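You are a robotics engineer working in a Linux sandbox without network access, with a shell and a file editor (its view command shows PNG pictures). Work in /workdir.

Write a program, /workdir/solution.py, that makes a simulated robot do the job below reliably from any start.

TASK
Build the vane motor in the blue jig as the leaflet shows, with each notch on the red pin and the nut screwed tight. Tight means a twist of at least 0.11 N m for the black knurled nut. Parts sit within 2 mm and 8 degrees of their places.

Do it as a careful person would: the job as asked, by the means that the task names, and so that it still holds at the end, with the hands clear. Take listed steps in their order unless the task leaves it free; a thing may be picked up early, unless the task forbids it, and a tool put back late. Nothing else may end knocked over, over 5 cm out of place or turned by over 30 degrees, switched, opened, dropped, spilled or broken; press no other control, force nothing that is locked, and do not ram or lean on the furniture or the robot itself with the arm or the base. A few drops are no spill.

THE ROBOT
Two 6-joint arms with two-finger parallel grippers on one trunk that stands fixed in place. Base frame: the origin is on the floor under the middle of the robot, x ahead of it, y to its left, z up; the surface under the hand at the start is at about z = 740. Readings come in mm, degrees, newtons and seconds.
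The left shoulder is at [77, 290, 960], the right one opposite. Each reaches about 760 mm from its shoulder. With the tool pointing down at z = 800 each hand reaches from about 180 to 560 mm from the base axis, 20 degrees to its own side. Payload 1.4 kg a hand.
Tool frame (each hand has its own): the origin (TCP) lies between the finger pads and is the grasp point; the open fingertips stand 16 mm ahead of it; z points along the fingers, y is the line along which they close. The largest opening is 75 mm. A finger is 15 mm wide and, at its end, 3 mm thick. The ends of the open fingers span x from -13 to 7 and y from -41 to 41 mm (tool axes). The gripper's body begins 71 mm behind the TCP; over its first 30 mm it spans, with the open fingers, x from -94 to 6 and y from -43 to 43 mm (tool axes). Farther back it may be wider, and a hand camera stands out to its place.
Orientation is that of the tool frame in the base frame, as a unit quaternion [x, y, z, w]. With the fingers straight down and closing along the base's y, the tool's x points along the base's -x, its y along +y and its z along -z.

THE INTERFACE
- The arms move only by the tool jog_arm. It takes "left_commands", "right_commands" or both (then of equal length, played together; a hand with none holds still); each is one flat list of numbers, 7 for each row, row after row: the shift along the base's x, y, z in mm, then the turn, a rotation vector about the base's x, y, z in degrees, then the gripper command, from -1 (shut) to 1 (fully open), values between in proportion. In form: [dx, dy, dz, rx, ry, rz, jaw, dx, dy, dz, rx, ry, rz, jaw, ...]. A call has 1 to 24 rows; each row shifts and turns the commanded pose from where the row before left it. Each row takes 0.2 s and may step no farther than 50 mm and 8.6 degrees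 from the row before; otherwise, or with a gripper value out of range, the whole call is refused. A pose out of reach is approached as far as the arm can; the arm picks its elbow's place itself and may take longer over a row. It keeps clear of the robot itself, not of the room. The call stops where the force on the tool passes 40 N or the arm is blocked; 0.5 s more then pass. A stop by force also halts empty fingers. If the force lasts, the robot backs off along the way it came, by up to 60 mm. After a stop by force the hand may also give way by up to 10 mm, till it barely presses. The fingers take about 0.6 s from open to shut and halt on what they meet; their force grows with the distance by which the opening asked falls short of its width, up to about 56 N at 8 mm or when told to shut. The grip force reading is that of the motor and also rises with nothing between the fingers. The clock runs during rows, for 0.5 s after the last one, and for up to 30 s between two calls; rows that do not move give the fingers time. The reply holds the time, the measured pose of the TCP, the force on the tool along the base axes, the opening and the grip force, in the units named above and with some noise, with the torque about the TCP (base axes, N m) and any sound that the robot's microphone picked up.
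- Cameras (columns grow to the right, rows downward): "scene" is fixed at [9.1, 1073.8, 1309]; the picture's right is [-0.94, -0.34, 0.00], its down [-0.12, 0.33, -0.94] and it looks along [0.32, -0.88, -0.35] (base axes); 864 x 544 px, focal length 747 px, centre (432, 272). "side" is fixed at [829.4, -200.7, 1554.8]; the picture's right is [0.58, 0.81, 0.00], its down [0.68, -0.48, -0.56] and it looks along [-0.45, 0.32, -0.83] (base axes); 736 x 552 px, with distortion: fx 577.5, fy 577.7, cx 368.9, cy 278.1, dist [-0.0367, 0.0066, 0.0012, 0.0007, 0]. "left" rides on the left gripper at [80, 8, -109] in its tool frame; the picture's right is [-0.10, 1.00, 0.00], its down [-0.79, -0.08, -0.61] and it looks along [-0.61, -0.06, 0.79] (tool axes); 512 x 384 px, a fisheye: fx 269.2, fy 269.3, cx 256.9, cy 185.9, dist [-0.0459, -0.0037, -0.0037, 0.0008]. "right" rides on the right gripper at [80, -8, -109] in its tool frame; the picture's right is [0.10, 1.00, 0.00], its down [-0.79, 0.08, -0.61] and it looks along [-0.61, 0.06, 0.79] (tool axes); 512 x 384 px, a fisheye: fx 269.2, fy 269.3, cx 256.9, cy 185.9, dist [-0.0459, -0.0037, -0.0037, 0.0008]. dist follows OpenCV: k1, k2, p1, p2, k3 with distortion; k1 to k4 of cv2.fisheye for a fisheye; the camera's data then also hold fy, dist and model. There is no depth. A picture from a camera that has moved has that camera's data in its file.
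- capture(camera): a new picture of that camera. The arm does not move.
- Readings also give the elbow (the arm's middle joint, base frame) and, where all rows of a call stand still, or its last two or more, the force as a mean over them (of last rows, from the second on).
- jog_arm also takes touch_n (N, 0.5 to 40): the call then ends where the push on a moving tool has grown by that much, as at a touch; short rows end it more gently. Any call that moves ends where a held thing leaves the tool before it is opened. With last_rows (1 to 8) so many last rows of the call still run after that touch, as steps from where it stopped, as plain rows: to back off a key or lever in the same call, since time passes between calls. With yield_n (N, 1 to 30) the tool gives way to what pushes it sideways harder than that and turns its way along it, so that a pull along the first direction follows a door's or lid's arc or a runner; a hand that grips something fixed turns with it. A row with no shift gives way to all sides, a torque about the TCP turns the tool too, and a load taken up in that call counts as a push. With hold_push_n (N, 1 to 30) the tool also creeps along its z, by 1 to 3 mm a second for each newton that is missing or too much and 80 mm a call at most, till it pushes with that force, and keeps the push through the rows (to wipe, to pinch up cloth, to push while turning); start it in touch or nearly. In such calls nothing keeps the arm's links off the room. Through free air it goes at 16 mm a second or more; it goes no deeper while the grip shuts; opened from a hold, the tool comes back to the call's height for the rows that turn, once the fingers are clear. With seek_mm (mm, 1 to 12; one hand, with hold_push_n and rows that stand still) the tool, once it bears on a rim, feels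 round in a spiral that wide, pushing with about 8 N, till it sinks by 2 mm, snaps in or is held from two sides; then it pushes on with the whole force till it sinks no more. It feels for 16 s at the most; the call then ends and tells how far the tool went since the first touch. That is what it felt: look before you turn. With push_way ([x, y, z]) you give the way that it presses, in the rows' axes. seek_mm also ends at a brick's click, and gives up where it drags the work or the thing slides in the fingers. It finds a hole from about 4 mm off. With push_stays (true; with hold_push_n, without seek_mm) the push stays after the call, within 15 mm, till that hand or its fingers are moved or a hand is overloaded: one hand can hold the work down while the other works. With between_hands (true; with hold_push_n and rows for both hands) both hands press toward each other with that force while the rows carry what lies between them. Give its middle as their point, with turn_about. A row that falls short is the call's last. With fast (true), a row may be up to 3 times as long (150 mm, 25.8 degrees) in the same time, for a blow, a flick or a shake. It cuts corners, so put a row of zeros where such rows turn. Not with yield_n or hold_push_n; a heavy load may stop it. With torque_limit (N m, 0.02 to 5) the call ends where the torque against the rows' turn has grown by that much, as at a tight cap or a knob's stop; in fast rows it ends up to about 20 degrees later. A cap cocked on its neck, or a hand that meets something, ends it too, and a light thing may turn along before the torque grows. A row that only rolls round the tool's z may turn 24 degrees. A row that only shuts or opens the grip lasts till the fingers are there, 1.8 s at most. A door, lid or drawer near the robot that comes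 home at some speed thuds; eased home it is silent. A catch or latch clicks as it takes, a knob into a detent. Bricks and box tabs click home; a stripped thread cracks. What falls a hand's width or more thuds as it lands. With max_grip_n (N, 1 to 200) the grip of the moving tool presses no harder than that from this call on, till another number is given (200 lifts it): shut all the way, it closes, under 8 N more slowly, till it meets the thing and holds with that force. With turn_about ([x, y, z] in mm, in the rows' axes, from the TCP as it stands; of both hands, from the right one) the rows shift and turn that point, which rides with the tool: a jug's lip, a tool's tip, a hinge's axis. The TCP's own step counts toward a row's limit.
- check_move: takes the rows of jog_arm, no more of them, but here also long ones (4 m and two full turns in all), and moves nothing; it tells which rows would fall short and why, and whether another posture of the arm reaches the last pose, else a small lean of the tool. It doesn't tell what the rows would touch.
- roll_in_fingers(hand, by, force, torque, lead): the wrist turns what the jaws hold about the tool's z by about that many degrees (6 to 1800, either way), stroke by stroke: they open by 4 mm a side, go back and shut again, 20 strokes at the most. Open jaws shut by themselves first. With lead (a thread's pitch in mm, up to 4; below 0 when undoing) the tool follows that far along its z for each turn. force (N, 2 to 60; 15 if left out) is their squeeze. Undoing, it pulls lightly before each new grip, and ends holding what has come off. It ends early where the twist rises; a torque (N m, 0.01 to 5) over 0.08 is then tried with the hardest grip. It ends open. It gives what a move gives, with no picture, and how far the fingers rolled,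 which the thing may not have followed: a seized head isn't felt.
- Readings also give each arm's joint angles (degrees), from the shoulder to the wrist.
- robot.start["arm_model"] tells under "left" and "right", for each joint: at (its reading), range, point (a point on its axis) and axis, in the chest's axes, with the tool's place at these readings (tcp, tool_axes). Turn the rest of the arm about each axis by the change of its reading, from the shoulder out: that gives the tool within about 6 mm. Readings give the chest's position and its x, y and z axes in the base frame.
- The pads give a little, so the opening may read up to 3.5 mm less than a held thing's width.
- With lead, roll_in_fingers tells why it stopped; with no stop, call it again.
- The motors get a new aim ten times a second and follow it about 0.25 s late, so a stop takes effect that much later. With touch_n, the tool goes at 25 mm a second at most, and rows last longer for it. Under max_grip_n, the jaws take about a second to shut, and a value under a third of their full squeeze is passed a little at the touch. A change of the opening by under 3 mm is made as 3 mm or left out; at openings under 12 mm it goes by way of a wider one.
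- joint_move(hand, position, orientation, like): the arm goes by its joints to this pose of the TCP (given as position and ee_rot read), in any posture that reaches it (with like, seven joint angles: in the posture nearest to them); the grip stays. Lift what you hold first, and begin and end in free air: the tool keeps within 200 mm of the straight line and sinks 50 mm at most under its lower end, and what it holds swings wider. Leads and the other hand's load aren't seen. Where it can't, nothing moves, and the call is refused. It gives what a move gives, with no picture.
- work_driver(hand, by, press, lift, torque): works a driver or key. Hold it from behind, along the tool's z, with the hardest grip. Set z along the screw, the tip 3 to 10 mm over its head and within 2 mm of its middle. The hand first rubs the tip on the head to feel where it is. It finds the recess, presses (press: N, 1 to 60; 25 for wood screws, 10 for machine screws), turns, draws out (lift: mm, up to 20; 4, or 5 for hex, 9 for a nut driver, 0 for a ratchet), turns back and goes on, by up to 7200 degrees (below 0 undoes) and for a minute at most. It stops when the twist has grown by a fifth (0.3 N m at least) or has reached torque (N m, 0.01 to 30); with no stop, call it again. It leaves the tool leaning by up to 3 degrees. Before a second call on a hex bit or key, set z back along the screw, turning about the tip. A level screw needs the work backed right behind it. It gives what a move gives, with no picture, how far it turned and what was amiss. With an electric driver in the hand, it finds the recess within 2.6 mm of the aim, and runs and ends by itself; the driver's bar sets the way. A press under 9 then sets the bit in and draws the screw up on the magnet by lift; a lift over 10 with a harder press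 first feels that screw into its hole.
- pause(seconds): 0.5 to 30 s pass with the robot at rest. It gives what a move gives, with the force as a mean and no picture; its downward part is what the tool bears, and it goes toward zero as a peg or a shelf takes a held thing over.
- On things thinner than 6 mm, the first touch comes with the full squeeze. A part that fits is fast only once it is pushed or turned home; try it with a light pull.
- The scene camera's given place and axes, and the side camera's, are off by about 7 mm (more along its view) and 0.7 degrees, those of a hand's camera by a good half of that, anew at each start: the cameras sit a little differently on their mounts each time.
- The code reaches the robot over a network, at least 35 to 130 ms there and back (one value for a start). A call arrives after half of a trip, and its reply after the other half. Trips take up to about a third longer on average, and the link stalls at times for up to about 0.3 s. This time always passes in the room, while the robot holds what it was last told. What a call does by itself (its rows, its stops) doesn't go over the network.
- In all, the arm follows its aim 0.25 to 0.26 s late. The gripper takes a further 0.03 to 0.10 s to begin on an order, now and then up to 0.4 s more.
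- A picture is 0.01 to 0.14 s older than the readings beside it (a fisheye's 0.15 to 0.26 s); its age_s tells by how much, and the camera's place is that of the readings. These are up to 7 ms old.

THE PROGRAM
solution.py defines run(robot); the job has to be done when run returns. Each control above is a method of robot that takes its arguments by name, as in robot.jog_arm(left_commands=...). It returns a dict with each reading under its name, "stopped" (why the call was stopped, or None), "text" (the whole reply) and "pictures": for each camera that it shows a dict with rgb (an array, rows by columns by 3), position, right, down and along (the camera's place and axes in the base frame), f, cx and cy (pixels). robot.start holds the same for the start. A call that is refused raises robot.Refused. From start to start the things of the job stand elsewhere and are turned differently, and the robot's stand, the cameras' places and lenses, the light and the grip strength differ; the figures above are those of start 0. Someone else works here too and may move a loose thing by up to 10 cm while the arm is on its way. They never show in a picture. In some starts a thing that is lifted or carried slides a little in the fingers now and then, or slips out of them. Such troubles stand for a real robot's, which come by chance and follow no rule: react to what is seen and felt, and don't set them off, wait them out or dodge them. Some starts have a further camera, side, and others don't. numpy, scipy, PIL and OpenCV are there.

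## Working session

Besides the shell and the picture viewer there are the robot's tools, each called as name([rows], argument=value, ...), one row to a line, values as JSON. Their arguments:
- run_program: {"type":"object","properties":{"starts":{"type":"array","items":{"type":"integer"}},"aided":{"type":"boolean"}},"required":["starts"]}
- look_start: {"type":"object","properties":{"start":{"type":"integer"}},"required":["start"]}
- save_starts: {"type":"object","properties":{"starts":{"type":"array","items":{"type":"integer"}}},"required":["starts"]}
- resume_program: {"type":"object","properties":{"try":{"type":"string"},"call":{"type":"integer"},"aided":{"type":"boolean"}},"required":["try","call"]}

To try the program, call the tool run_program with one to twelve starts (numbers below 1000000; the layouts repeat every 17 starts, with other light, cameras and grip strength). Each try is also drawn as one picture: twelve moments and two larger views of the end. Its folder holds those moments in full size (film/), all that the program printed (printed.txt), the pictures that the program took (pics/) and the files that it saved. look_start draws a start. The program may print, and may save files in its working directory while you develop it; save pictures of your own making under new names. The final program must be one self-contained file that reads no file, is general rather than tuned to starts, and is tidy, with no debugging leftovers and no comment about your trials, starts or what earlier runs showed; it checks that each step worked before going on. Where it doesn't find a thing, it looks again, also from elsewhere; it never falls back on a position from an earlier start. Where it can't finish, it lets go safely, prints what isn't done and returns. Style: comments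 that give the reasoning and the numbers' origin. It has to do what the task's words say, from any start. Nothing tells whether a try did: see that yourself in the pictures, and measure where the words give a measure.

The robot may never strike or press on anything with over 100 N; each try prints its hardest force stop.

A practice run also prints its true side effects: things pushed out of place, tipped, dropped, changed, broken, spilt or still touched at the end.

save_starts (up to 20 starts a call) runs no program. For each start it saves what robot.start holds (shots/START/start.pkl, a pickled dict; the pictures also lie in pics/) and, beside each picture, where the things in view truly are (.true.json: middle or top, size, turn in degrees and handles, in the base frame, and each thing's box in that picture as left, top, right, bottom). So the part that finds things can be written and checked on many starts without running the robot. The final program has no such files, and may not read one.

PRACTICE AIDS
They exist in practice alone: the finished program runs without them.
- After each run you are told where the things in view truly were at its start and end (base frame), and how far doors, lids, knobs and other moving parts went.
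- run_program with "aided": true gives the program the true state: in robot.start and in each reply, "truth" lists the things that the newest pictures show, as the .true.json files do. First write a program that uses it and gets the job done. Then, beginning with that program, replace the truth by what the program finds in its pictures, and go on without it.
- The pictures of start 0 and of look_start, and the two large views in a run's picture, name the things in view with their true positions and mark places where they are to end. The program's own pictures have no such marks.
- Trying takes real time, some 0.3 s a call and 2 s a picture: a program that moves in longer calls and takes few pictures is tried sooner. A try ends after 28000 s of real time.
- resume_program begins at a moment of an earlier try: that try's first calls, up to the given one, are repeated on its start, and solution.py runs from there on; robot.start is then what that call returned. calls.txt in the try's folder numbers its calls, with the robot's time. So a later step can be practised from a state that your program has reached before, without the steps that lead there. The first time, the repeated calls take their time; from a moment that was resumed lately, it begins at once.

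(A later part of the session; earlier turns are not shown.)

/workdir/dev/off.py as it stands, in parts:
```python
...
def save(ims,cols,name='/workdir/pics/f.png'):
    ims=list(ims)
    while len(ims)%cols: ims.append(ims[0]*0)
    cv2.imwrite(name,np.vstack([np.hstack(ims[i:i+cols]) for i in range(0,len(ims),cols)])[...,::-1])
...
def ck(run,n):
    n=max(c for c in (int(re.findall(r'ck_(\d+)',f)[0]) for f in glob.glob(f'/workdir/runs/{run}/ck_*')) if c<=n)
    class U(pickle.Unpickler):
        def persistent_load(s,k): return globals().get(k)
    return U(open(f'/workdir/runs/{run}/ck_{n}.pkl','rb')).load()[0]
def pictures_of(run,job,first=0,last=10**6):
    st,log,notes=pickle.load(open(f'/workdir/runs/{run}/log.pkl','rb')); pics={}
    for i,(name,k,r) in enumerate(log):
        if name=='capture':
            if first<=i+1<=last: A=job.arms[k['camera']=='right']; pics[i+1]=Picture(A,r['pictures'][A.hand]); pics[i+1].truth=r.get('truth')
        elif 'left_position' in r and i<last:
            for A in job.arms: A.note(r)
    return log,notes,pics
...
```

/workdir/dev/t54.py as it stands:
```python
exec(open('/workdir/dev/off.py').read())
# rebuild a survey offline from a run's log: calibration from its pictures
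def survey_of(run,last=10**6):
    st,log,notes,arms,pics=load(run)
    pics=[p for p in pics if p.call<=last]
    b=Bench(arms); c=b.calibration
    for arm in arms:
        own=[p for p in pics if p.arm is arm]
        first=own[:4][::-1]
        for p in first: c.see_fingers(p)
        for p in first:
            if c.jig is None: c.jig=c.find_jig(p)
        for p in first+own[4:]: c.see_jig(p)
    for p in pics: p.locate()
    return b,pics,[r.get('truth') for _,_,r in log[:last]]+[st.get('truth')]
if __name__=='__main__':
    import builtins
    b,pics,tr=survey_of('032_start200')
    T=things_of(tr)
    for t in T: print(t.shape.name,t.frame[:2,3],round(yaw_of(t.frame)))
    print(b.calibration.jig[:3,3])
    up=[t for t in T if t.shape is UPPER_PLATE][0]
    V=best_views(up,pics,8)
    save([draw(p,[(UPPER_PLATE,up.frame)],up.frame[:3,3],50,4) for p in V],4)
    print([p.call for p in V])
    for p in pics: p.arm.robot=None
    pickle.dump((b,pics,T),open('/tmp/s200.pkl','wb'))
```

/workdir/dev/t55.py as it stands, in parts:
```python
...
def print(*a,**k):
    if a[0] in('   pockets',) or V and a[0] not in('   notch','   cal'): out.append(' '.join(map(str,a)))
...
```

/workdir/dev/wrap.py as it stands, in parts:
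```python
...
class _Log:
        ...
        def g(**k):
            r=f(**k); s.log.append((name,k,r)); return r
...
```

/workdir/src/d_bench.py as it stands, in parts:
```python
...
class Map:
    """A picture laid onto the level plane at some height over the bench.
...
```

```bash
cd /workdir && ls runs | tail -30; ls runs/047_start255 | head -30; grep -n "" runs/047_start255/trace.txt | tail -70 | cut -c1-220
```

```text
040_start213
041_start213
042_start232
043_start232
044_start232
045_start239
045_start240
045_start241
045_start242
045_start243
045_start244
045_start245
045_start246
045_start247
045_start248
045_start249
045_start250
046_start245
047_start251
047_start252
047_start253
047_start254
047_start255
047_start256
047_start257
047_start258
047_start259
047_start260
047_start261
047_start262
calls.txt
ck_106.pkl
ck_114.pkl
ck_127.pkl
ck_144.pkl
ck_153.pkl
ck_171.pkl
ck_181.pkl
ck_194.pkl
ck_204.pkl
ck_211.pkl
ck_234.pkl
ck_244.pkl
ck_248.pkl
ck_34.pkl
ck_47.pkl
ck_60.pkl
ck_69.pkl
ck_76.pkl
ck_88.pkl
ck_95.pkl
film
film.png
log.pkl
pics
printed.txt
solution.py
trace.txt
157:   rotor 189 0.77 [-0.1 -0.1  0.1  0.  -0.   0.2]
158:  placed 6 0.4 [0. 0. 0. 0. 0. 0.] [([499.0, 114.0, 785.0], -90.0, 0)]
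159:== vane call 153 left (8, 6)  cost 2.5 at [433. -38.] to [505. 102. 774.] yaws [-102, 0]
160:   check holder 505 0.95 [ 2.   0.2  2.7  0.3 -0.  -0.1] z 744.4 notch 0.91
161:   drift 0.4 43
162:   check holder 523 0.95 [-0.6  1.5 -0.7  0.3 -0.1  0.2] z 743.8 notch 0.91
163:   at [0.2 0.  1.4] [ 0.1  0.1 -0. ]
164:   gripped 2.8 55.7
165:   drift 0.7 45
166:   drift 0.7 45
167:   check holder 499 0.92 [-0.4 -0.1  0.1  0.2 -0.1  0.1] z 743.9 notch 0.91
168:!! STOP call 172 stopped in row 14 (left hand): the held thing left the tool; the comma []
169:Trying again, because the left arm fell short: stopped in row 14 (left hand): the held thing left the tool; the commanded pose is now the measured one.
170:!! the left arm fell short: stopped in row 14 (left hand): the held thing left the tool; the commanded pose is now the measured one
171:     vane [248.5  92.5] 0.64 [(0.5, 0), (0.52, 90)]  0.65
172:     vane [248.5 101.5] 0.62 [(0.46, 90), (0.52, 100)]  0.61
173:     vane [259.   44.5] 0.62 [(0.62, 84), (0.31, 90)]  0.59
174:== vane call 181 right (36, -3)  cost 5.1 at [534. -57.] to [476. 102. 774.] yaws [78, 0]
175:   check holder 453 0.97 [-0.   3.1 -5.5 -0.2  0.6  0.2] z 738.4 notch 0.91
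176:   check holder 455 0.94 [-0.6  1.8  0.7 -0.2  0.5  0.2] z 739.1 notch 0.88
177:   at [ 1.2 -0.4  4.4] [ 0.  -0.1  0. ]
178:   at [ 2.1 -1.9  3.6] [ 0.2 -0.7 -0. ]
179:   at [ 1.5 -1.2  5.1] [ 0.1 -0.5  0.1]
180:   at [-0.   1.5  2.4] [-0.2  0.4  0.2]
181:   gripped 2.8 56.1
182:   check holder 409 0.94 [-0.3  0.7  0.5 -0.2  0.4  0.1] z 739.6 notch 0.87
183:   jig 537 0.91 [-1.2  1.4  0.3  0.1 -0.1  0.2] tilt 0.11
184:   rotor 97 0.91 [-0.3 -0.1 -0.1 -0.  -0.  -1. ]
185:   jig 541 0.9 [-1.1  1.   0.3  0.1 -0.1  0.2] tilt 0.24
186:   rotor 82 0.93 [-0.3  0.  -0.1 -0.  -0.   0. ]
187:  over 23.3 [ 1.6  0.1 27.7  0.1 -0.   0.1] [0. 0.]  
188:  peck [ 0.3 -0.6 22.  -0.   0.3 -0. ] [-3.1, -4.7, 0.7]
189:  lower [ 0.3 -0.2 15.5  0.1  0.1 -0. ] [2.2, 2.1, 1.1]
190:   jig 540 0.92 [ 0.2  0.1  0.5 -0.   0.   0. ] tilt 0.23
191:   rotor 55 0.92 [-0.2 -0.3 -0.1  0.  -0.   0.6]
192:   jig 524 0.92 [ 0.7 -1.1 -0.1  0.1  0.1 -0.1] tilt 0.25
193:   rotor 123 0.91 [-0.   0.1 -0.  -0.   0.   0.4]
194:  placed 13 0.87 [0. 0. 0. 0. 0. 0.] [([484.0, 100.0, 785.0], -180.0, 0), ([499.0, 114.0, 785.0], -90.0, 0)]
195:== vane call 204 right (36, -5)  cost 5.2 at [500. -45.] to [490.  87. 774.] yaws [79, 90]
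196:   check holder 443 0.98 [ 0.2 -2.3 -0.9 -0.3  0.6 -0.2] z 738.7 notch 0.91
197:   check holder 425 0.96 [ 0.1 -0.   0.2 -0.2  0.4 -0.1] z 738.9 notch 0.88
198:   at [-0.1  1.   1.9] [-0.2  0.3  0.1]
199:   gripped 3.0 56.5
200:   check holder 380 0.96 [-0.3  1.   0.5 -0.2  0.4  0.1] z 739.5 notch 0.85
201:   drift 0.7 45
202:   jig 468 0.85 [-1.   1.7  0.1  0.5 -0.3 -0. ] tilt 0.58
203:   rotor 101 0.75 [ 1.  -0.7 -0.2  0.1  0.1  0.1]
204:   jig 506 0.78 [-0.1  0.8  1.3  0.3  0.   0.1] tilt 0.81
205:   rotor 75 0.85 [ 0.1 -0.5 -0.3  0.   0.  -0.2]
206:  over 23.3 [-1.2  1.1 23.3  0.4  0.5  0.1] [0. 0.]  
207:  peck [-1.1  0.6 16.9  0.6  0.6 -0. ] [-5.7, -3.7, -0.1]
208:   jig 515 0.77 [-0.2 -0.5 -1.2  0.1  0.3 -0. ] tilt 0.84
209:   rotor 58 0.76 [-0.1 -0.5 -0.3 -0.   0.  -1.1]
210:   drift 0.8 44
211:   drift 0.5 44
212:   jig 502 0.77 [ 0.7 -0.7  0.7  0.  -0.1  0.1] tilt 0.87
213:   rotor 125 0.8 [-0.  -0.3 -0.2 -0.   0.   1.2]
214:  placed 12 0.8 [0. 0. 0. 0. 0. 0.] [([484.0, 100.0, 785.0], -180.0, 0), ([500.0, 83.0, 785.0], -89.0, 0), ([499.0, 114.0, 785.0], -90.0, 0)]
215:== vane call 234 right (0, 3)  cost 5.1 at [248.  92.] to [352.   4. 740.] yaws [0, 0]
216:   check vane 29 0.29 [ 8.6 15.5  0.2 -0.   0.  81. ] z 740.2 notch 0.0
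217:Trying again, because the vane is not where it was.
218:!! the vane is not where it was
219:     vane [266.5 274. ] 0.77 [(0.49, 168), (0.58, 30)]  0.81
220:     vane [262.  281.5] 0.77 [(0.67, 90), (0.5, 131)]  0.85
221:     vane [265.  290.5] 0.75 [(0.59, 102), (0.59, 121)]  0.84
222:== vane call 244 left (8, 6)  cost 3.6 at [259. 286.] to [505. 101. 774.] yaws [-90, 0]
223:   check vane 51 0.66 [16.2 -3.5  0.1 -0.  -0.1 89.8] z 740.1 notch 0.0
224:Trying again, because no arm can bring the vane to the jig.
225:!! no arm can bring the vane to the jig
226:Not done: fit the vane, fit the upper plate, fit the bearing, fit the nut, tighten the nut. Stopped because no arm can bring the vane to the jig.
```

```bash
cd /workdir && awk '/== nut/{f=1} f' runs/047_start261/trace.txt | head -90 | cut -c1-200; cat dev/t88.py; cat dev/ed.py
```

```text
== nut call 390 left (0, 1.0)  cost 0.8 at [411. 103.] to [491.  60. 819.] yaws [-150, 79]
   check holder 300 0.97 [ 0.3  1.1 -1.5  0.1  0.1 -0.1] z 740.6 notch 0.91
   check nut 83 0.75 [0.2 0.8 0.2 0.  0.  0. ] z 740.2 notch 0.8
   check nut 99 0.69 [-0.2  0.7 -0.2 -0.   0.  -0. ] z 740.0 notch 0.73
   felt 101 0.58 [1.  0.  0.3 0.  0.  0. ] level 740.3 [-0.8, 0.3, 6.0]
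   at [ 0.6 -0.7  0.6] [0.1 0.1 0. ]
   gripped 25.2 52.0
   held 68 0.71 [-1.1 -0.1 -0.7 -0.3  1.7  0.1] total [-0.4 -0.1  0.4 -0.5  1.7  0.1]  0.71
!! STOP call 402 stopped in row 6 (left hand): the held thing left the tool; the comman []
Trying again, because the left arm fell short: stopped in row 6 (left hand): the held thing left the tool; the commanded pose is now the measured one.
!! the left arm fell short: stopped in row 6 (left hand): the held thing left the tool; the commanded pose is now the measured one
     nut [380.5  85. ] 0.48 [(0.71, 0), (0.77, 0)]  0.72
     nut [278.5 250. ] 0.28 [(0.29, 0), (0.43, 0)]  0.14
     nut [202.   4.] 0.24 [(0.29, 0), (0.19, 0)]  -0.01
    fallen nut [377.5  86.5] 0.54 [(0.51, -99), (0.75, -138)] [0.5  0.59] 0.52
    fallen nut [217.   41.5] 0.37 [(0.61, -174), (0.56, 122)] [0.34 0.42] 0.01
    fallen nut [253. -23.] 0.29 [(0.35, -89), (0.06, 1)] [0.16 0.15] -0.78
== nut call 410 left (0, 1.0)  cost 0.1 at [382.  85.] to [491.  60. 819.] yaws [78, -143]
   check holder 79 0.94 [-2.  -1.4  0.6  0.1 -0.   0.4] z 741.3 notch 0.0
   check nut 79 0.81 [-3.8 -6.3 -0.7  0.  -0.   0. ] z 739.3 notch 0.27
   check nut 103 0.57 [-0.9 -1.1 -1.7  0.  -0.   0. ] z 737.7 notch 0.05
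   boss 0.54 0.59 0.66
Trying again, because the nut is turned otherwise than it seemed from above.
!! the nut is turned otherwise than it seemed from above
== nut off its foot call 415 right (-30, -1.5)  cost 9.1 at [377.  77.] to [ 358. -122.  752.] yaws [162, -45]
   check holder 311 0.96 [ 3.1  2.5  2.1 -0.1 -0.2  0.5] z 742.8 notch 0.85
   check nut 116 0.4 [ 5.2  5.6  1.7  0.   0.  -0. ] z 739.4 notch 0.08
Trying again, because the nut is not where it was.
!! the nut is not where it was
     nut [379.  82.] 0.6 [(0.78, 0), (0.83, 0)]  0.9
     nut [278.5 247. ] 0.28 [(0.29, 0), (0.48, 0)]  0.17
     nut [233.5 -17. ] 0.26 [(0.44, 0), (0.19, 0)]  0.07
== nut call 428 left (0, 1.0)  cost 0.1 at [379.  80.] to [491.  60. 819.] yaws [72, -143]
   check holder 164 0.92 [-2.8 -1.9 -1.3  0.1  0.4 -0.1] z 741.4 notch 0.91
   check nut 82 0.77 [ 0.5  0.6 -0.7  0.  -0.   0. ] z 739.3 notch 0.13
   check nut 101 0.58 [-0.9 -0.5 -2.3  0.1  0.   0. ] z 737.0 notch 0.14
   boss 0.55 0.63 0.67
Trying again, because the nut is turned otherwise than it seemed from above.
!! the nut is turned otherwise than it seemed from above
== nut off its foot call 433 left (-30, -1.5)  cost 10.8 at [378.  80.] to [346.  70. 752.] yaws [-150, 45]
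   check holder 295 0.96 [-1.  -2.3  0.7  0.   0.2 -0.3] z 742.2 notch 0.91
   check nut 119 0.45 [ 0.9 -0.4  1.9 -0.   0.  -0. ] z 738.9 notch 0.11
Trying again, because the nut is not where it was.
!! the nut is not where it was
     nut [377.5  82. ] 0.52 [(0.74, 0), (0.73, 0)]  0.76
     nut [277.  248.5] 0.29 [(0.28, 0), (0.55, 0)]  0.2
     nut [157.  -18.5] 0.22 [(0.3, 0), (0.26, 0)]  0.01
== nut call 443 left (0, 1.0)  cost 0.1 at [381.  83.] to [491.  60. 819.] yaws [78, -143]
   check holder 93 0.95 [ 0.9  2.2 -0.5  0.2  0.3  0.4] z 741.6 notch 0.0
   check nut 83 0.8 [-1.6 -3.3 -0.5  0.  -0.   0. ] z 739.5 notch 0.13
   check nut 101 0.62 [-2.  -2.6 -1.7 -0.   0.   0. ] z 737.7 notch 0.29
   boss 0.6 0.6 0.66
Trying again, because the nut is turned otherwise than it seemed from above.
!! the nut is turned otherwise than it seemed from above
== nut off its foot call 448 left (-30, -1.5)  cost 10.8 at [377.  77.] to [346.  70. 752.] yaws [84, 45]
   check holder 366 0.97 [ 1.1  2.4 -1.8  0.5  0.4  0.3] z 740.4 notch 0.91
   check nut 129 0.69 [ 1.8  3.5  2.5  0.1 -0.   0. ] z 740.2 notch 0.5
   check nut 130 0.74 [-0.3  0.3  3.7  0.1 -0.1 -0. ] z 743.9 notch 0.17
   boss 0.78 0.73 0.59
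   felt 129 0.65 [ 0.2 -2.  -4.7  0.   0.   0. ] level 739.1 [-6.1, 3.8, 8.1]
   at [1.6 0.4 0.2] [ 0.1 -0.2 -0.1]
   gripped 25.2 52.0
   held 104 0.61 [-1.3  0.1 -0.8  0.1  0.6  0.1] total [ 0.6  0.1  1.  -0.   0.7 -0. ]  0.61
  set down [ 2.8  0.5  1.3  0.9 -0.7 -0.8] [-1.9, 2.9, 4.7] [ 59.  45. 101.  44. 140. 110.]
== nut off its foot call 464 left (-30, -1.5)  cost 9.0 at [343.  65.] to [367.  16. 748.] yaws [44, 0]
   check holder 402 0.98 [-2.2 -0.1  0.6  0.3  0.4 -0.1] z 741.0 notch 0.91
   ends 43 0.81 1.62
   ends -137 0.59 0.59
   check nut 123 0.81 [-6.3  9.   1.4  0.  -0.  -1. ] z 742.5 notch 0.84
   ends 44 0.77 1.62
   ends -137 0.71 1.46
   check nut 72 0.77 [ 0.2  0.  -1.   0.1 -0.1  0.5] z 741.5 notch 0.0
   felt 78 0.67 [-0.2 -0.1 -1.1  0.  -0.  -0. ] level 740.4 [0.5, 0.5, 5.3]
   at [ 0.3 -0.1  0.2] [-0.   0.1  0. ]
   gripped 25.0 52.1
   held 47 0.81 [-0.3  0.  -0.2  0.  -0.2 -0. ] total [ 0.3  0.   1.7 -0.2 -0.2 -0.1]  0.81
  set down [ 5.9 -4.1  3.4 -0.8 -1.6  0.3] [-3.4, 3.2, 5.5] [ 59.  34. 128. -21. 131.  46.]
== nut call 479 left (0, 1.0)  cost 0.1 at [358.  12.] to [491.  60. 819.] yaws [-29, 79]
   check holder 373 0.97 [ 1.4 -0.7  1.  -0.1  0.2  0.1] z 742.0 notch 0.91
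   check nut 86 0.74 [ 2.1  1.8 -0.3  0.   0.   0. ] z 742.6 notch 0.81
   check nut 98 0.82 [ 0.1 -0.7 -0.9  0.   0.1  0. ] z 741.7 notch 0.86
   boss 0.82 0.42 0.03
   felt 104 0.6 [-0.7 -0.4 -0.3  0.   0.   0. ] level 741.4 [-0.3, 1.7, 6.2]
   at [0.8 0.6 1.2] [-0.3 -0.2 -0.2]
   gripped 25.0 52.3
   held 71 0.61 [-0.7  0.1 -0.5  0.1  0.3 -0. ] total [ 0.3  0.1  0.6 -0.1  0.8 -0.2]  0.61
   held 71 0.68 [-0.9  0.1 -0.5  0.1  0.2 -0.1] total [ 0.2  0.1  0.5 -0.1  0.7 -0.2] anew 0.63
   held 70 0.64 [ 0.2  0.1  0.1  0.2  1.4 -0.1] total [ 0.4  0.2  0.7  0.2  2.1 -0.3]  0.59
   jig 439 0.85 [ 1.3 -0.6  1.3 -0.1 -0.3  0.4] tilt 0.35
   held 71 0.7 [ 0.1  0.   0.1  0.2  1.5 -0.1] total [ 0.4  0.1  0.7  0.1  2.2 -0.3]  0.66
exec(open('/workdir/dev/off.py').read())
run=sys.argv[1]; base=int(sys.argv[2]); st,log,notes=pickle.load(open(f'/workdir/runs/{run}/log.pkl','rb')); ims=[]
for c in map(int,sys.argv[3:]):
    c-=base
    while log[c-1][0]!='capture': c+=1
    k,r=log[c-1][1:]; im=r['pictures'][k['camera']]['rgb'][:300].copy(); cv2.putText(im,str(c+base),(5,20),0,.6,(255,255,0),2); ims.append(im)
    print(c+base,[(t['name'].split()[-1],t['centre'],t['yaw']) for t in r.get('truth',[]) if 'holder' in t['name'] and 'nylon' in t['name'] or 'vane' in t['name']])
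save(ims,min(3,len(ims)))
def sub(path, old, new):
    path='/workdir/src/'+[f for f in __import__('os').listdir('/workdir/src') if f.startswith(path)][0]
    s=open(path).read()
    assert s.count(old)==1, (path, old[:70], s.count(old))
    open(path,'w').write(s.replace(old,new))
def between(path, first, last, new):
    """replaces from `first` up to (not including) `last`"""
    path='/workdir/src/'+[f for f in __import__('os').listdir('/workdir/src') if f.startswith(path)][0]
    s=open(path).read(); assert s.count(first)==1,(first,s.count(first)); a=s.index(first); b=s.index(last,a+1) if last else len(s)
    open(path,'w').write(s[:a]+new+s[b:])
```

```bash
cd /workdir && cat src/b_vision.py; sed -n 262,280p src/g_job.py; cat dev/wrap.py
```

```text
# ---------------------------------------------------------------- pictures

def sample(image, pixels, kind=cv2.INTER_LINEAR):
    """The image at a two-dimensional array of pixel positions; zero outside it."""
    return cv2.remap(image, pixels.astype(np.float32), None, kind)


def edge_field(image, blur):
    """Per pixel the cosine and sine of twice the gradient's angle, faded where it is weak."""
    smooth = cv2.GaussianBlur(image, (0, 0), blur)
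    dx, dy = (cv2.Sobel(smooth, cv2.CV_32F, *order, scale=1 / 8) for order in ((1, 0), (0, 1)))
    xx, yy, xy = (dx * dx).sum(2), (dy * dy).sum(2), (dx * dy).sum(2)
    return np.dstack([xx - yy, 2 * xy]) / (xx + yy + 12)[..., None]


class Picture:
    """One picture of a hand camera. Its place follows the arm's newest calibration."""

    def __init__(self, arm, data):
        self.arm, self.lens = arm, data
        self.rgb = data['rgb'].astype(np.float32)
        self.joints = arm.joints
        self.fingers = Fingers(arm.opening)
        self.edges = edge_field(self.rgb, 0.9)
        self.free = self.free_part()
        self.locate()

    def locate(self):
        self.tool = self.arm.truly(self.joints)
        self.camera = self.tool @ self.arm.eye()

    def free_part(self):
        """1 where neither the gripper (all rows from 268 on) nor the lens's rim shows."""
        rows, columns = np.indices(self.rgb.shape[:2])
        hidden = (rows > 268) | (np.hypot(columns - self.lens['cx'], rows - self.lens['cy']) > 262)
        hidden = hidden.astype(np.uint8)
        for side in (1, -1):
            corners = self.through_lens(carry(inverse(self.arm.eye()), self.fingers.corners(side)))
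            for k in range(0, len(corners) - 3, 3):
                cv2.fillConvexPoly(hidden, cv2.convexHull(np.int32(corners[k:k + 6].round())), 1)
        hidden[[0, -1]] = hidden[:, [0, -1]] = 1
        return 1 - cv2.dilate(hidden, np.ones((5, 5))).astype(np.float32)

    def drift(self, earlier):
        """By how many pixels the scene has moved since an earlier picture."""
        before, now = (np.uint8(picture.rgb.mean(2)) for picture in (earlier, self))
        corners = cv2.goodFeaturesToTrack(before, 60, 0.02, 8, mask=np.uint8(self.free))
        if corners is None:
            return 0
        found = cv2.calcOpticalFlowPyrLK(before, now, corners, None)[0]
        return np.percentile(np.linalg.norm(found - corners, axis=2), 70)  # a held thing stays put

    def through_lens(self, points):
        radius = np.hypot(points[..., 0], points[..., 1]) + 1e-9
        angle = np.minimum(np.arctan2(radius, points[..., 2]), 1.4)
        scale = angle * np.polyval([*self.lens['dist'][::-1], 1], angle * angle) / radius
        return np.stack([self.lens['f'] * scale * points[..., 0] + self.lens['cx'],
                         self.lens['fy'] * scale * points[..., 1] + self.lens['cy']], -1)

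    def project(self, points):
        return self.through_lens(carry(inverse(self.camera), points))

    def shows(self, points):
        return sample(self.free, self.project(points)[None])[0] > 0.9

    def colours(self, points):
        return sample(self.rgb, self.project(points)[None])[0]

    def red(self, points):
        """Which points show the vanes' red: 1.7 to 2.4 times their green, where bronze has 1.2."""
        colours = self.colours(points)
        return (colours[:, 0] > 1.45 * colours[:, 1]) & self.shows(points)

    def in_view(self, points, blockers):
        """Which points none of the blockers hides."""
        free = np.ones(len(points), bool)
        for thing in blockers:
            if free.any():
                local = inverse(thing.frame)
                free[free] = ~thing.shape.hides(carry(local, points[free]), carry(local, self.camera[:3, 3]))
        return free

    def across(self, points, tangents):
        """Pixels of edge points, the edges' normals there, and the pixels per mm along them."""
        pixels = self.project(points)
        along = (self.project(points + 0.01 * tangents) - pixels) / 0.01
        length = np.linalg.norm(along, axis=1) + 1e-9
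        return pixels, along[:, ::-1] * [1, -1] / length[:, None], length

    def nearest_edges(self, pixels, normals, reach):
        """How far along each normal the likeliest edge lies, and how strong it is."""
        steps = np.arange(-reach - 1, reach + 1.01, 0.5)
        line = pixels[:, None] + normals[:, None] * steps[:, None]
        profile = sum(sample(self.rgb, line + k * normals[:, None, ::-1] * [1, -1], cv2.INTER_CUBIC)
                      for k in (-1, 0, 1)) / 3
        change = (profile[:, 3:] - profile[:, :-3]) / 1.5
        slope = np.linalg.norm(change, axis=2)
        before, peak, after = slope[:, :-2], slope[:, 1:-1], slope[:, 2:]
        strength = np.where((peak > before) & (peak >= after) & (peak > 3.5), peak, 0)
        offset = steps[1:-4] + 0.75 + np.clip(
            0.25 * (before - after) / np.minimum(before - 2 * peak + after, -1e-6), -0.5, 0.5)
        # The lens spreads the brighter side over the darker one by up to a quarter pixel.
        offset += 0.17 * np.sign(change.sum(2))[:, 1:-1] * np.minimum(strength / 40, 1.5)
        merit = strength / (strength + 10) * np.exp(-0.5 * (offset / (0.6 * reach)) ** 2)
        best = np.arange(len(pixels)), merit.argmax(1)
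        return offset[best], strength[best]


def usable_edges(shape, frame, picture, blockers):
    """The shape's edge samples that nothing hides and no neighbouring edge blurs."""
    points, tangents, source = shape.seen_from(carry(inverse(frame), picture.camera[:3, 3]))
    world = carry(frame, points)
    good = picture.shows(world) | isinstance(shape, Fingers)
    good[good] = picture.in_view(world[good], blockers)
    pixels, normals, length = picture.across(world[good], tangents[good] @ frame[:3, :3].T)
    aside = np.abs(normals @ pixels.T - (normals * pixels).sum(1)[:, None])
    close = np.linalg.norm(pixels[:, None] - pixels, axis=2) ** 2 - aside ** 2 < 1.6 ** 2
    blurred = (close & (aside > 0.7) & (aside < 2.8)).any(1)
    # From afar that leaves too little of a bearing, but its rings blur alike on all sides.
    good[good] = ~(blurred & (blurred.sum() < 0.6 * len(blurred))) & (length > 0.3)
    return points[good], tangents[good], source[good]


class Fit:
    """Pulls a shape from a guessed pose onto the edges in some pictures.

    doubt holds the guess's six standard deviations along the given axes. The
    results are frame, information (of the pictures alone, for one pixel of
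    noise), count of samples, and support, the share of them that found an edge.
    """

    def __init__(self, shape, guess, pictures, doubt, axes=np.eye(3), blockers=(), reach=4):
        turn = np.kron(np.eye(2), axes)
        prior = turn @ np.diag(1 / doubt ** 2) @ turn.T
        self.frame = guess
        for number, pixels in enumerate((reach, reach, 3, 2, 2)):
            if number % 2 == 0:
                edges = [usable_edges(shape, self.frame, p, blockers) for p in pictures]
            rows = [self.measure(p, *e, pixels) for p, e in zip(pictures, edges) if len(e[0])]
            rows = np.concatenate(rows) if rows else np.zeros((0, 9))
            slopes, offset, strength, self.source = rows[:, :6], *rows[:, 6:].T
            twist = np.zeros(6)
            for width in (0.5 * pixels, 0.3 * pixels, 0.2 * pixels):
                weight = strength / (strength + 15) / (1 + ((offset - slopes @ twist) / width) ** 2)
                self.information = slopes.T * weight @ slopes
                twist = np.linalg.solve(self.information + prior,
                                        slopes.T @ (weight * offset) + prior @ gap(self.frame, guess))
            self.frame = moved(self.frame, twist)
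        self.found = (strength > 0) & (np.abs(offset - slopes @ twist) < 0.8)
        self.count = len(rows)
        self.support = self.found.sum() / (self.count + 5)

    def measure(self, picture, points, tangents, source, reach):
        world = carry(self.frame, points)
        pixels, normals, _ = picture.across(world, tangents @ self.frame[:3, :3].T)
        slopes = np.stack([((picture.project(world + 0.01 * way) - pixels) * normals).sum(1) / 0.01
                           for way in np.eye(3)], 1)
        return np.column_stack([slopes, np.cross(world - self.frame[:3, 3], slopes),
                                *picture.nearest_edges(pixels, normals, reach), source])

    def support_of(self, prism):
        own = self.source == prism
        return self.found[own].sum() / (own.sum() + 3)


def best_fit(shape, guesses, picture, doubt, **options):
    """Edges lie a few pixels apart, so a fit may catch on the wrong one; several starts cure that."""
    return max((Fit(shape, guess, [picture], doubt, **options) for guess in guesses),
               key=lambda fit: fit.support)


def search(shape, guess, picture, span, step, yaws=(0,), most=120):
    """Poses round the guess, one for each yaw, the best match of the outline first."""
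    line = np.linspace(-span, span, 2 * int(span / step) + 1)
    shifts = np.stack(np.meshgrid(line, line, [0]), -1).reshape(-1, 3)
    results = []
    for yaw in yaws:
        frame = guess @ upright(0, 0, 0, yaw)
        points, tangents = (rows[::len(rows) // most + 1]
                            for rows in shape.profile(carry(inverse(frame), picture.camera[:3, 3])))
        points = carry(frame, points)
        x, y = picture.across(points, tangents @ frame[:3, :3].T)[1].T
        pixels = picture.project(points + shifts[:, None])
        free = sample(picture.free, pixels)
        agreement = (sample(picture.edges, pixels) * np.c_[x * x - y * y, 2 * x * y]).sum(2)
        score = (agreement * free).sum(1) / (free.sum(1) + len(points) / 4)  # a glimpse is not a match
        results.append((score.max(), pose(shifts[score.argmax()]) @ frame))
    return [frame for _, frame in sorted(results, key=lambda result: -result[0])]


def streaks(frame, picture):
    """How the brightness varies along a fallen rotor's +x end: by 0.05 to 0.25 on the thread, 0.02 on the square."""
    eye = (carry(inverse(frame), picture.camera[:3, 3]) - 19.7 * UP) * [0, 1, 1]
    eye /= np.linalg.norm(eye)
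    line = np.linspace([27.5, 0, 19.7], [35.5, 0, 19.7], 17) + 3.8 * eye
    strips = [carry(frame, line + np.cross(eye, [aside, 0, 0])) for aside in (-1.5, 0, 1.5)]
    if not picture.shows(np.concatenate(strips)).all():
        return 0.035  # a hidden end speaks for neither
    return np.mean([np.log(picture.colours(strip).mean(1) + 10).std() for strip in strips])


def to_notch(frame, picture, otherwise):
    """A plate's frame, turned to where the picture shows its notch, or else as the other frame is.

    The notch has too few edge samples for a fit, but over its 13 degrees the colour at the
    rim differs from that of the face just inside: by 0.3 and more, against 0.15 by chance.
    """
    angles = np.arange(-180, 180, 0.5)
    rings = [carry(frame, hoop(radius, 10, angles)) for radius in (22, 23, 25.7, 26.6, 27.5)]
    colours = np.log([picture.colours(points) + 10 for points in rings])
    change = np.linalg.norm(colours[2:] - colours[:2].mean(0), axis=2).mean(0)
    change /= change + 0.3
    plain = 1.6 * (uniform_filter1d(change, 25, mode='wrap') - uniform_filter1d(change, 67, mode='wrap'))
    hidden = uniform_filter1d(1.0 * ~picture.shows(rings[-1]), 41, mode='wrap') > 0.01
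    plain = uniform_filter1d(plain, 5, mode='wrap') * ~hidden
    print('   notch', angles[plain.argmax()], round(plain.max(), 2), 'before', round(yaw_of(inverse(frame) @ otherwise), 1))  # DEBUG
    yaw = angles[plain.argmax()] if plain.max() > 0.24 else yaw_of(inverse(frame) @ otherwise)
    return frame @ upright(0, 0, 0, yaw)


        arm.grip(75)
        arm.play()

    def lies_home(self, picture):
        """Whether a picture shows the part in its seat. If it shows it higher up, that place is kept."""
        home, blockers = self.jig @ self.place, [Thing(JIG, self.jig), *self.bench.stack(self.jig)]
        if self.shape is VANE:  # its edges are lost in the slot's, but its red top is plain
            top = carry(home, [[x, y, 23.6] for x in range(-4, 5, 2) for y in (-1, 0, 1)])
            red = picture.red(top) & picture.in_view(top, blockers)
            print('  placed', red.sum(), round(red.mean(), 2), report(np.zeros(6)), [(t['centre'], t['yaw'], t['tilt']) for t in LOG.log[-1][2].get('truth', []) if 'vane' in t['name'] and t['centre'][2] > 770])  # DEBUG
            LOG.notes.append(('placed', len(LOG.log), 'vane'))  # DEBUG
            return red.sum() >= 4
        fit = best_fit(self.shape, [raised(home, rise) for rise in (0, 2, 4, 7)], picture,
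                       spread([0.7, 0.7, 1.5], [2, 2, 4]), blockers=blockers)
        print('  placed', fit.count, round(fit.support, 2), report(gap(home, fit.frame)), [(t['centre'], t['yaw'], t['tilt']) for t in LOG.log[-1][2].get('truth', []) if t['name'].split()[-1] in self.shape.name and t['centre'][2] > 760])  # DEBUG
        LOG.notes.append(('placed', len(LOG.log), self.shape.name, inverse(picture.camera) @ fit.frame))  # DEBUG
        if fit.support < 0.5:
            return False
        if self.shape is NUT:  # the bearing has much its outline; only the nut is a third as bright as the plate


# ======== practice wrapper ========
import pickle as _pk, traceback as _tb, time as _time, io as _io
np.set_printoptions(suppress=True,linewidth=200)
class _Log:
    def __init__(s,robot): s.r=robot; s.start=robot.start; s.Refused=robot.Refused; s.log=[]; s.notes=[]; s.base=0; s.start0=robot.start
    def __getattr__(s,name):
        f=getattr(s.r,name)
        def g(**k):
            r=f(**k); s.log.append((name,k,r)); return r
        return g
for _k,_v in (('UP_NUT',UPTURNED[NUT]),('UP_LOW',UPTURNED[LOWER_PLATE]),('UP_UPP',UPTURNED[UPPER_PLATE]),('RIM_LOW',ON_RIM[LOWER_PLATE]),('RIM_UPP',ON_RIM[UPPER_PLATE])): globals()[_k]=_v
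del _v
Thing.strayed=False; Kinematics.span=75; Way.taking=0; Job.moves=0
_NAMED={k:v for k,v in globals().items() if isinstance(v,Shape) or v is ENDWISE or (isinstance(v,type) and v.__module__==Shape.__module__)}
def _named(): return _NAMED
class _P(_pk.Pickler):
    def persistent_id(s,o):
        if o is LOG: return 'LOG'
        if isinstance(o,(Shape,type,Part)): return next((k for k,v in _named().items() if v is o),None)
    def reducer_override(s,o):
        import copyreg
        if any(type(o) is v for v in _named().values()) and not isinstance(o,Shape): return (copyreg._reconstructor,(type(o),object,None),o.__dict__)
        return NotImplemented
class _U(_pk.Unpickler):
    def persistent_load(s,k): return globals()[k]
def checkpoint(job):
    with open('ck_%d.pkl'%(LOG.base+len(LOG.log)),'wb') as f: _P(f).dump((job,LOG.start0))
def resumed(robot):
    import base64,zlib
    job,LOG.start0=_U(_io.BytesIO(zlib.decompress(base64.b64decode(RESUME[1])))).load(); LOG.base=RESUME[0]
    for a in job.arms: a.refused=getattr(a,'refused',[])
    if 'patch' in globals(): patch(job)
    return job
_run=run
def run(robot):
    global LOG
    LOG=_Log(robot); t=_time.process_time()
    LOG.start0={k:({c:{a:b for a,b in p.items() if a!='rgb'} for c,p in v.items()} if k=='pictures' else v) for k,v in robot.start.items()}
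    try: _run(LOG)
    except BaseException: _tb.print_exc()
    print('calls',len(LOG.log),'cpu %.0f'%(_time.process_time()-t))
    _pk.dump((LOG.start0,LOG.log,LOG.notes),open('log.pkl','wb'))
```

```bash
cd /workdir && python3 dev/t88.py 047_start255 0 174 176 178 180 236 246; cat dev/off.py | head -60; sed -n 1,40p runs/047_start255/printed.txt | cut -c1-200
```

```text
177 [('vane', [543.0, -56.0, 755.0], -102.0), ('vane', [510.0, -49.0, 755.0], -102.0), ('vane', [499.0, 114.0, 785.0], -90.0), ('vane', [497.0, 13.0, 742.0], -128.0), ('holder', [521.0, -52.0, 756.0], 78.0)]
177 [('vane', [543.0, -56.0, 755.0], -102.0), ('vane', [510.0, -49.0, 755.0], -102.0), ('vane', [499.0, 114.0, 785.0], -90.0), ('vane', [497.0, 13.0, 742.0], -128.0), ('holder', [521.0, -52.0, 756.0], 78.0)]
179 [('vane', [543.0, -56.0, 755.0], -102.0), ('vane', [510.0, -49.0, 755.0], -102.0), ('vane', [499.0, 114.0, 785.0], -90.0), ('vane', [497.0, 13.0, 742.0], -128.0), ('holder', [521.0, -52.0, 756.0], 78.0)]
181 [('vane', [543.0, -56.0, 755.0], -102.0), ('vane', [510.0, -49.0, 755.0], -102.0), ('vane', [499.0, 114.0, 785.0], -90.0), ('vane', [497.0, 13.0, 742.0], -128.0), ('holder', [521.0, -52.0, 756.0], 78.0)]
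236 [('vane', [484.0, 100.0, 785.0], -180.0), ('vane', [500.0, 83.0, 785.0], -89.0), ('vane', [499.0, 114.0, 785.0], -90.0), ('vane', [497.0, 13.0, 742.0], -128.0), ('holder', [520.0, -51.0, 756.0], 78.0)]
247 [('vane', [484.0, 100.0, 785.0], -180.0), ('vane', [500.0, 83.0, 785.0], -89.0), ('vane', [499.0, 114.0, 785.0], -90.0), ('vane', [497.0, 13.0, 742.0], -128.0), ('holder', [520.0, -51.0, 756.0], 78.0)]
import pickle,time,sys,glob,re
for f in sorted(glob.glob('/workdir/src/*.py')): exec(compile(open(f).read(),f,'exec'))
np.set_printoptions(precision=2,suppress=True,linewidth=200)
for _k,_v in (('UP_NUT',UPTURNED[NUT]),('UP_LOW',UPTURNED[LOWER_PLATE]),('UP_UPP',UPTURNED[UPPER_PLATE]),('RIM_LOW',ON_RIM[LOWER_PLATE]),('RIM_UPP',ON_RIM[UPPER_PLATE])): globals()[_k]=_v
Thing.strayed=False; Kinematics.span=75; Kinematics.refused=[]
def load(run):
    st,log,notes=pickle.load(open(f'/workdir/runs/{run}/log.pkl','rb'))
    class R: start=st
    arms=[Arm(R,h) for h in('left','right')]; pics=[]
    for i,(name,k,r) in enumerate(log):
        if name=='capture':
            A=arms[k['camera']=='right']; p=Picture(A,r['pictures'][A.hand]); p.call=i+1; pics.append(p)
        elif 'left_position' in r:
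            for A in arms: A.note(r)
    return st,log,notes,arms,pics
def draw(p,items,centre=None,half=90,scale=4,gamma=.7):
    if centre is None: x0,y0,x1,y1=0,0,512,280
    else:
        u=p.project(np.array(centre,float)[None])[0]; x0=int(np.clip(u[0]-half,0,512-2*half)); y0=int(np.clip(u[1]-half,0,384-2*half)); x1,y1=x0+2*half,y0+2*half
    im=cv2.resize(((p.rgb[y0:y1,x0:x1]/255)**gamma*255).astype(np.uint8),None,fx=scale,fy=scale,interpolation=cv2.INTER_CUBIC)
    for k,(sh,fr,*bl) in enumerate(items):
        P=usable_edges(sh,fr,p,bl[0] if bl else ())[0]
        for u in p.project(carry(fr,P))[::2]: cv2.circle(im,tuple(int(v) for v in np.round((u-[x0,y0]+.5)*scale-.5)),1,[(255,0,255),(0,255,0),(255,255,0)][k%3],-1)
    return im
def save(ims,cols,name='/workdir/pics/f.png'):
    ims=list(ims)
    while len(ims)%cols: ims.append(ims[0]*0)
    cv2.imwrite(name,np.vstack([np.hstack(ims[i:i+cols]) for i in range(0,len(ims),cols)])[...,::-1])
import io
def ck(run,n):
    n=max(c for c in (int(re.findall(r'ck_(\d+)',f)[0]) for f in glob.glob(f'/workdir/runs/{run}/ck_*')) if c<=n)
    class U(pickle.Unpickler):
        def persistent_load(s,k): return globals().get(k)
    return U(open(f'/workdir/runs/{run}/ck_{n}.pkl','rb')).load()[0]
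def pictures_of(run,job,first=0,last=10**6):
    st,log,notes=pickle.load(open(f'/workdir/runs/{run}/log.pkl','rb')); pics={}
    for i,(name,k,r) in enumerate(log):
        if name=='capture':
            if first<=i+1<=last: A=job.arms[k['camera']=='right']; pics[i+1]=Picture(A,r['pictures'][A.hand]); pics[i+1].truth=r.get('truth')
        elif 'left_position' in r and i<last:
            for A in job.arms: A.note(r)
    return log,notes,pics
def scatter(x,y,title,xr,yr,c=None,size=(400,330)):
    im=np.full((size[1],size[0],3),255,np.uint8); P=lambda a,b:(int((a-xr[0])/(xr[1]-xr[0])*size[0]),int((yr[1]-b)/(yr[1]-yr[0])*size[1]))
    for v in np.arange(np.ceil(xr[0]),xr[1]): cv2.line(im,P(v,yr[0]),P(v,yr[1]),(220,)*3 if v else (120,)*3)
    for v in np.arange(np.ceil(yr[0]*2)/2,yr[1],.5): cv2.line(im,P(xr[0],v),P(xr[1],v),(220,)*3 if v else (120,)*3)
    for i,(a,b) in enumerate(zip(x,y)):
        t=0.5 if c is None else float(np.clip(c[i],0,1)); cv2.circle(im,P(a,b),2,(int(255*t),int(160*(1-abs(2*t-1))),int(255*(1-t))),-1)
    cv2.putText(im,title,(4,14),0,.5,(0,0,0),1); cv2.rectangle(im,(0,0),(size[0]-1,size[1]-1),(0,0,0)); return im
SURVEYS={s:glob.glob(f'/workdir/runs/01[56]_start{102+s}')[0].split('/')[-1] for s in range(17)}
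def things_of(truths):
    T={}
    for tr in truths:
        for t in (tr or []): T[(t['name'],round(t['centre'][0]/6),round(t['centre'][1]/6))]=t
    out=[]
    for (n,*_),t in T.items():
        c=t['centre']
        sh={'ball bearing':BEARING,'black knurled nut':NUT,'bronze end plate':LOWER_PLATE if t.get('tilt',0)>90 else UPPER_PLATE,'dark motor cylinder':CYLINDER,'slotted rotor':ROTOR,'fibre vane':VANE,'nylon parts holder':HOLDER}.get(n)
        if sh and not any(o.shape is sh and np.hypot(*(o.frame[:2,3]-c[:2]))<5 for o in out): out.append(Thing(sh,upright(c[0],c[1],744 if sh is VANE else 740,t['yaw']+(-90 if sh is HOLDER else 180))@pose((-29*(sh is HOLDER),0,0))))
    return out
Not done: fit the vane, fit the upper plate, fit the bearing, fit the nut, tighten the nut. Stopped because no arm can bring the vane to the jig.
calls 249 cpu 139
```

View /workdir/pics/f.png

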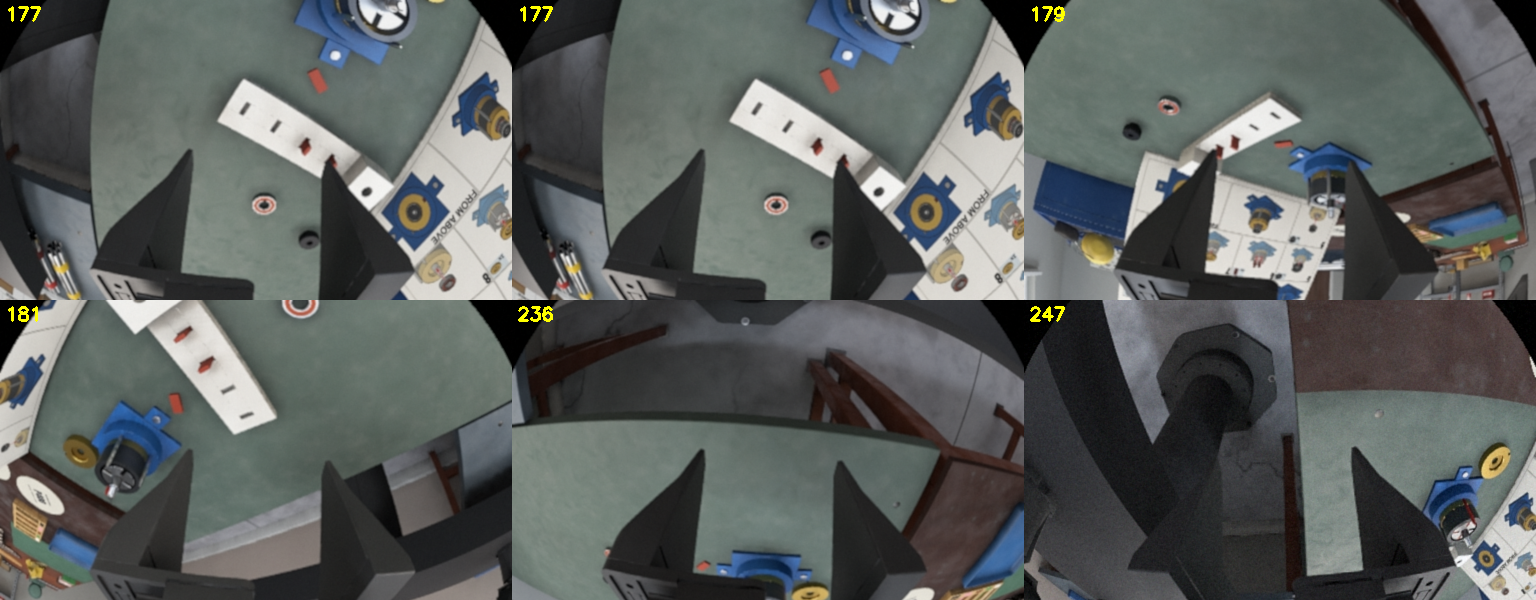

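```bash
cd /workdir && cat dev/t55.py; cat > dev/t91.py <<'EOF'
exec(open('/workdir/dev/off.py').read())
run=sys.argv[1]; job=ck(run,int(sys.argv[2])); log,notes,pics=pictures_of(run,job,int(sys.argv[3]),int(sys.argv[4]))
ims=[]
for c,p in list(pics.items())[:4]:
    m=Map(p,4); col=np.log(m.rgb+8); g=2*col[...,1]-col[...,0]-col[...,2]; near=m.weight>0.5*m.weight.max()
    ref=np.median(g[near&(g>=np.percentile(g[near],75))]); g=cv2.GaussianBlur(g,(0,0),1)-ref
    print(c,ref)
    a=np.uint8(m.rgb*(m.weight>0)[...,None]); b=np.uint8(np.dstack([m.bare*255,m.bare*(g>-0.15)*255,m.red*255])*(m.weight>0)[...,None])
    ims+= [a[::-1,::-1],b[::-1,::-1]]
save([cv2.resize(i,None,fx=.65,fy=.65) for i in ims],4)
EOF
python3 dev/t91.py 047_start255 171 174 181
```

```text
exec(open('/workdir/dev/off.py').read())
import builtins,os
V=len(sys.argv)>2 and sys.argv[2]=='v'
out=[]
def print(*a,**k):
    if a[0] in('   pockets',) or V and a[0] not in('   notch','   cal'): out.append(' '.join(map(str,a)))
runs=sys.argv[1].split(',')
for run in runs:
    st,log,notes=pickle.load(open(f'/workdir/runs/{run}/log.pkl','rb'))
    cks=sorted(int(re.findall(r'ck_(\d+)',f)[0]) for f in glob.glob(f'/workdir/runs/{run}/ck_*'))
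    if cks:
        job=ck(run,cks[0]); b=job.bench; log,notes,pics=pictures_of(run,job,0,cks[0]); pics=list(pics.values())
        T=things_of([st.get('truth')]+[r.get('truth') for _,_,r in log[:cks[0]]])
    else:
        b,pics,T=pickle.load(open('/tmp/s200.pkl','rb')) if False else (None,None,None)
        src=open('/workdir/dev/t54.py').read().split("if __name__")[0].split('\n',1)[1]; exec(src)
        b,pics,tr=survey_of(run); T=things_of(tr)
    out.clear(); t0=time.time()
    m=b.take_stock(pics[:16],False); n=16
    if m is not None and len(pics)>16: m=b.take_stock(pics,True); n=len(pics)
    errs=[]
    J=upright(*[t for t in (st.get('truth') or []) if 'jig' in t['name']][0]['centre'][:2],740,0) if any('jig' in t['name'] for t in (st.get('truth') or [])) else None
    own=[t for t in b.loose if t.slot is None]
    pairs=[(t.frame[:2,3],min((o.frame[:2,3] for o in T if o.shape is t.shape),key=lambda x:np.linalg.norm(x-t.frame[:2,3]))) for t in own if any(o.shape is t.shape for o in T)]
    X,Y=np.array(pairs)[:,0]@[1,1j],np.array(pairs)[:,1]@[1,1j]; w=np.sum((X-X.mean())*np.conj(Y-Y.mean())); w/=abs(w)
    for o in T: z=(o.frame[:2,3]@[1,1j]-Y.mean())*w+X.mean(); o.frame=upright(z.real,z.imag,740,yaw_of(o.frame)+np.degrees(np.angle(w)))
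    for t in b.loose:
        if t.slot is None:
            e=min(((apart(t.frame,o.frame),wrapped(yaw_of(t.frame)-yaw_of(o.frame),360 if t.shape is HOLDER else PARTS[t.shape].period or 1)) for o in T if o.shape is t.shape),default=(99,0))
            if e[0]>4 or abs(e[1])>12: errs.append((t.shape.name,round(e[0]),round(e[1])))
    builtins.print(run,n,len(pics),m and m.name,errs,('\n' if V else ' ').join(out),round(time.time()-t0),flush=True)
177 0.15863514
179 0.1878717
181 0.19604063
```

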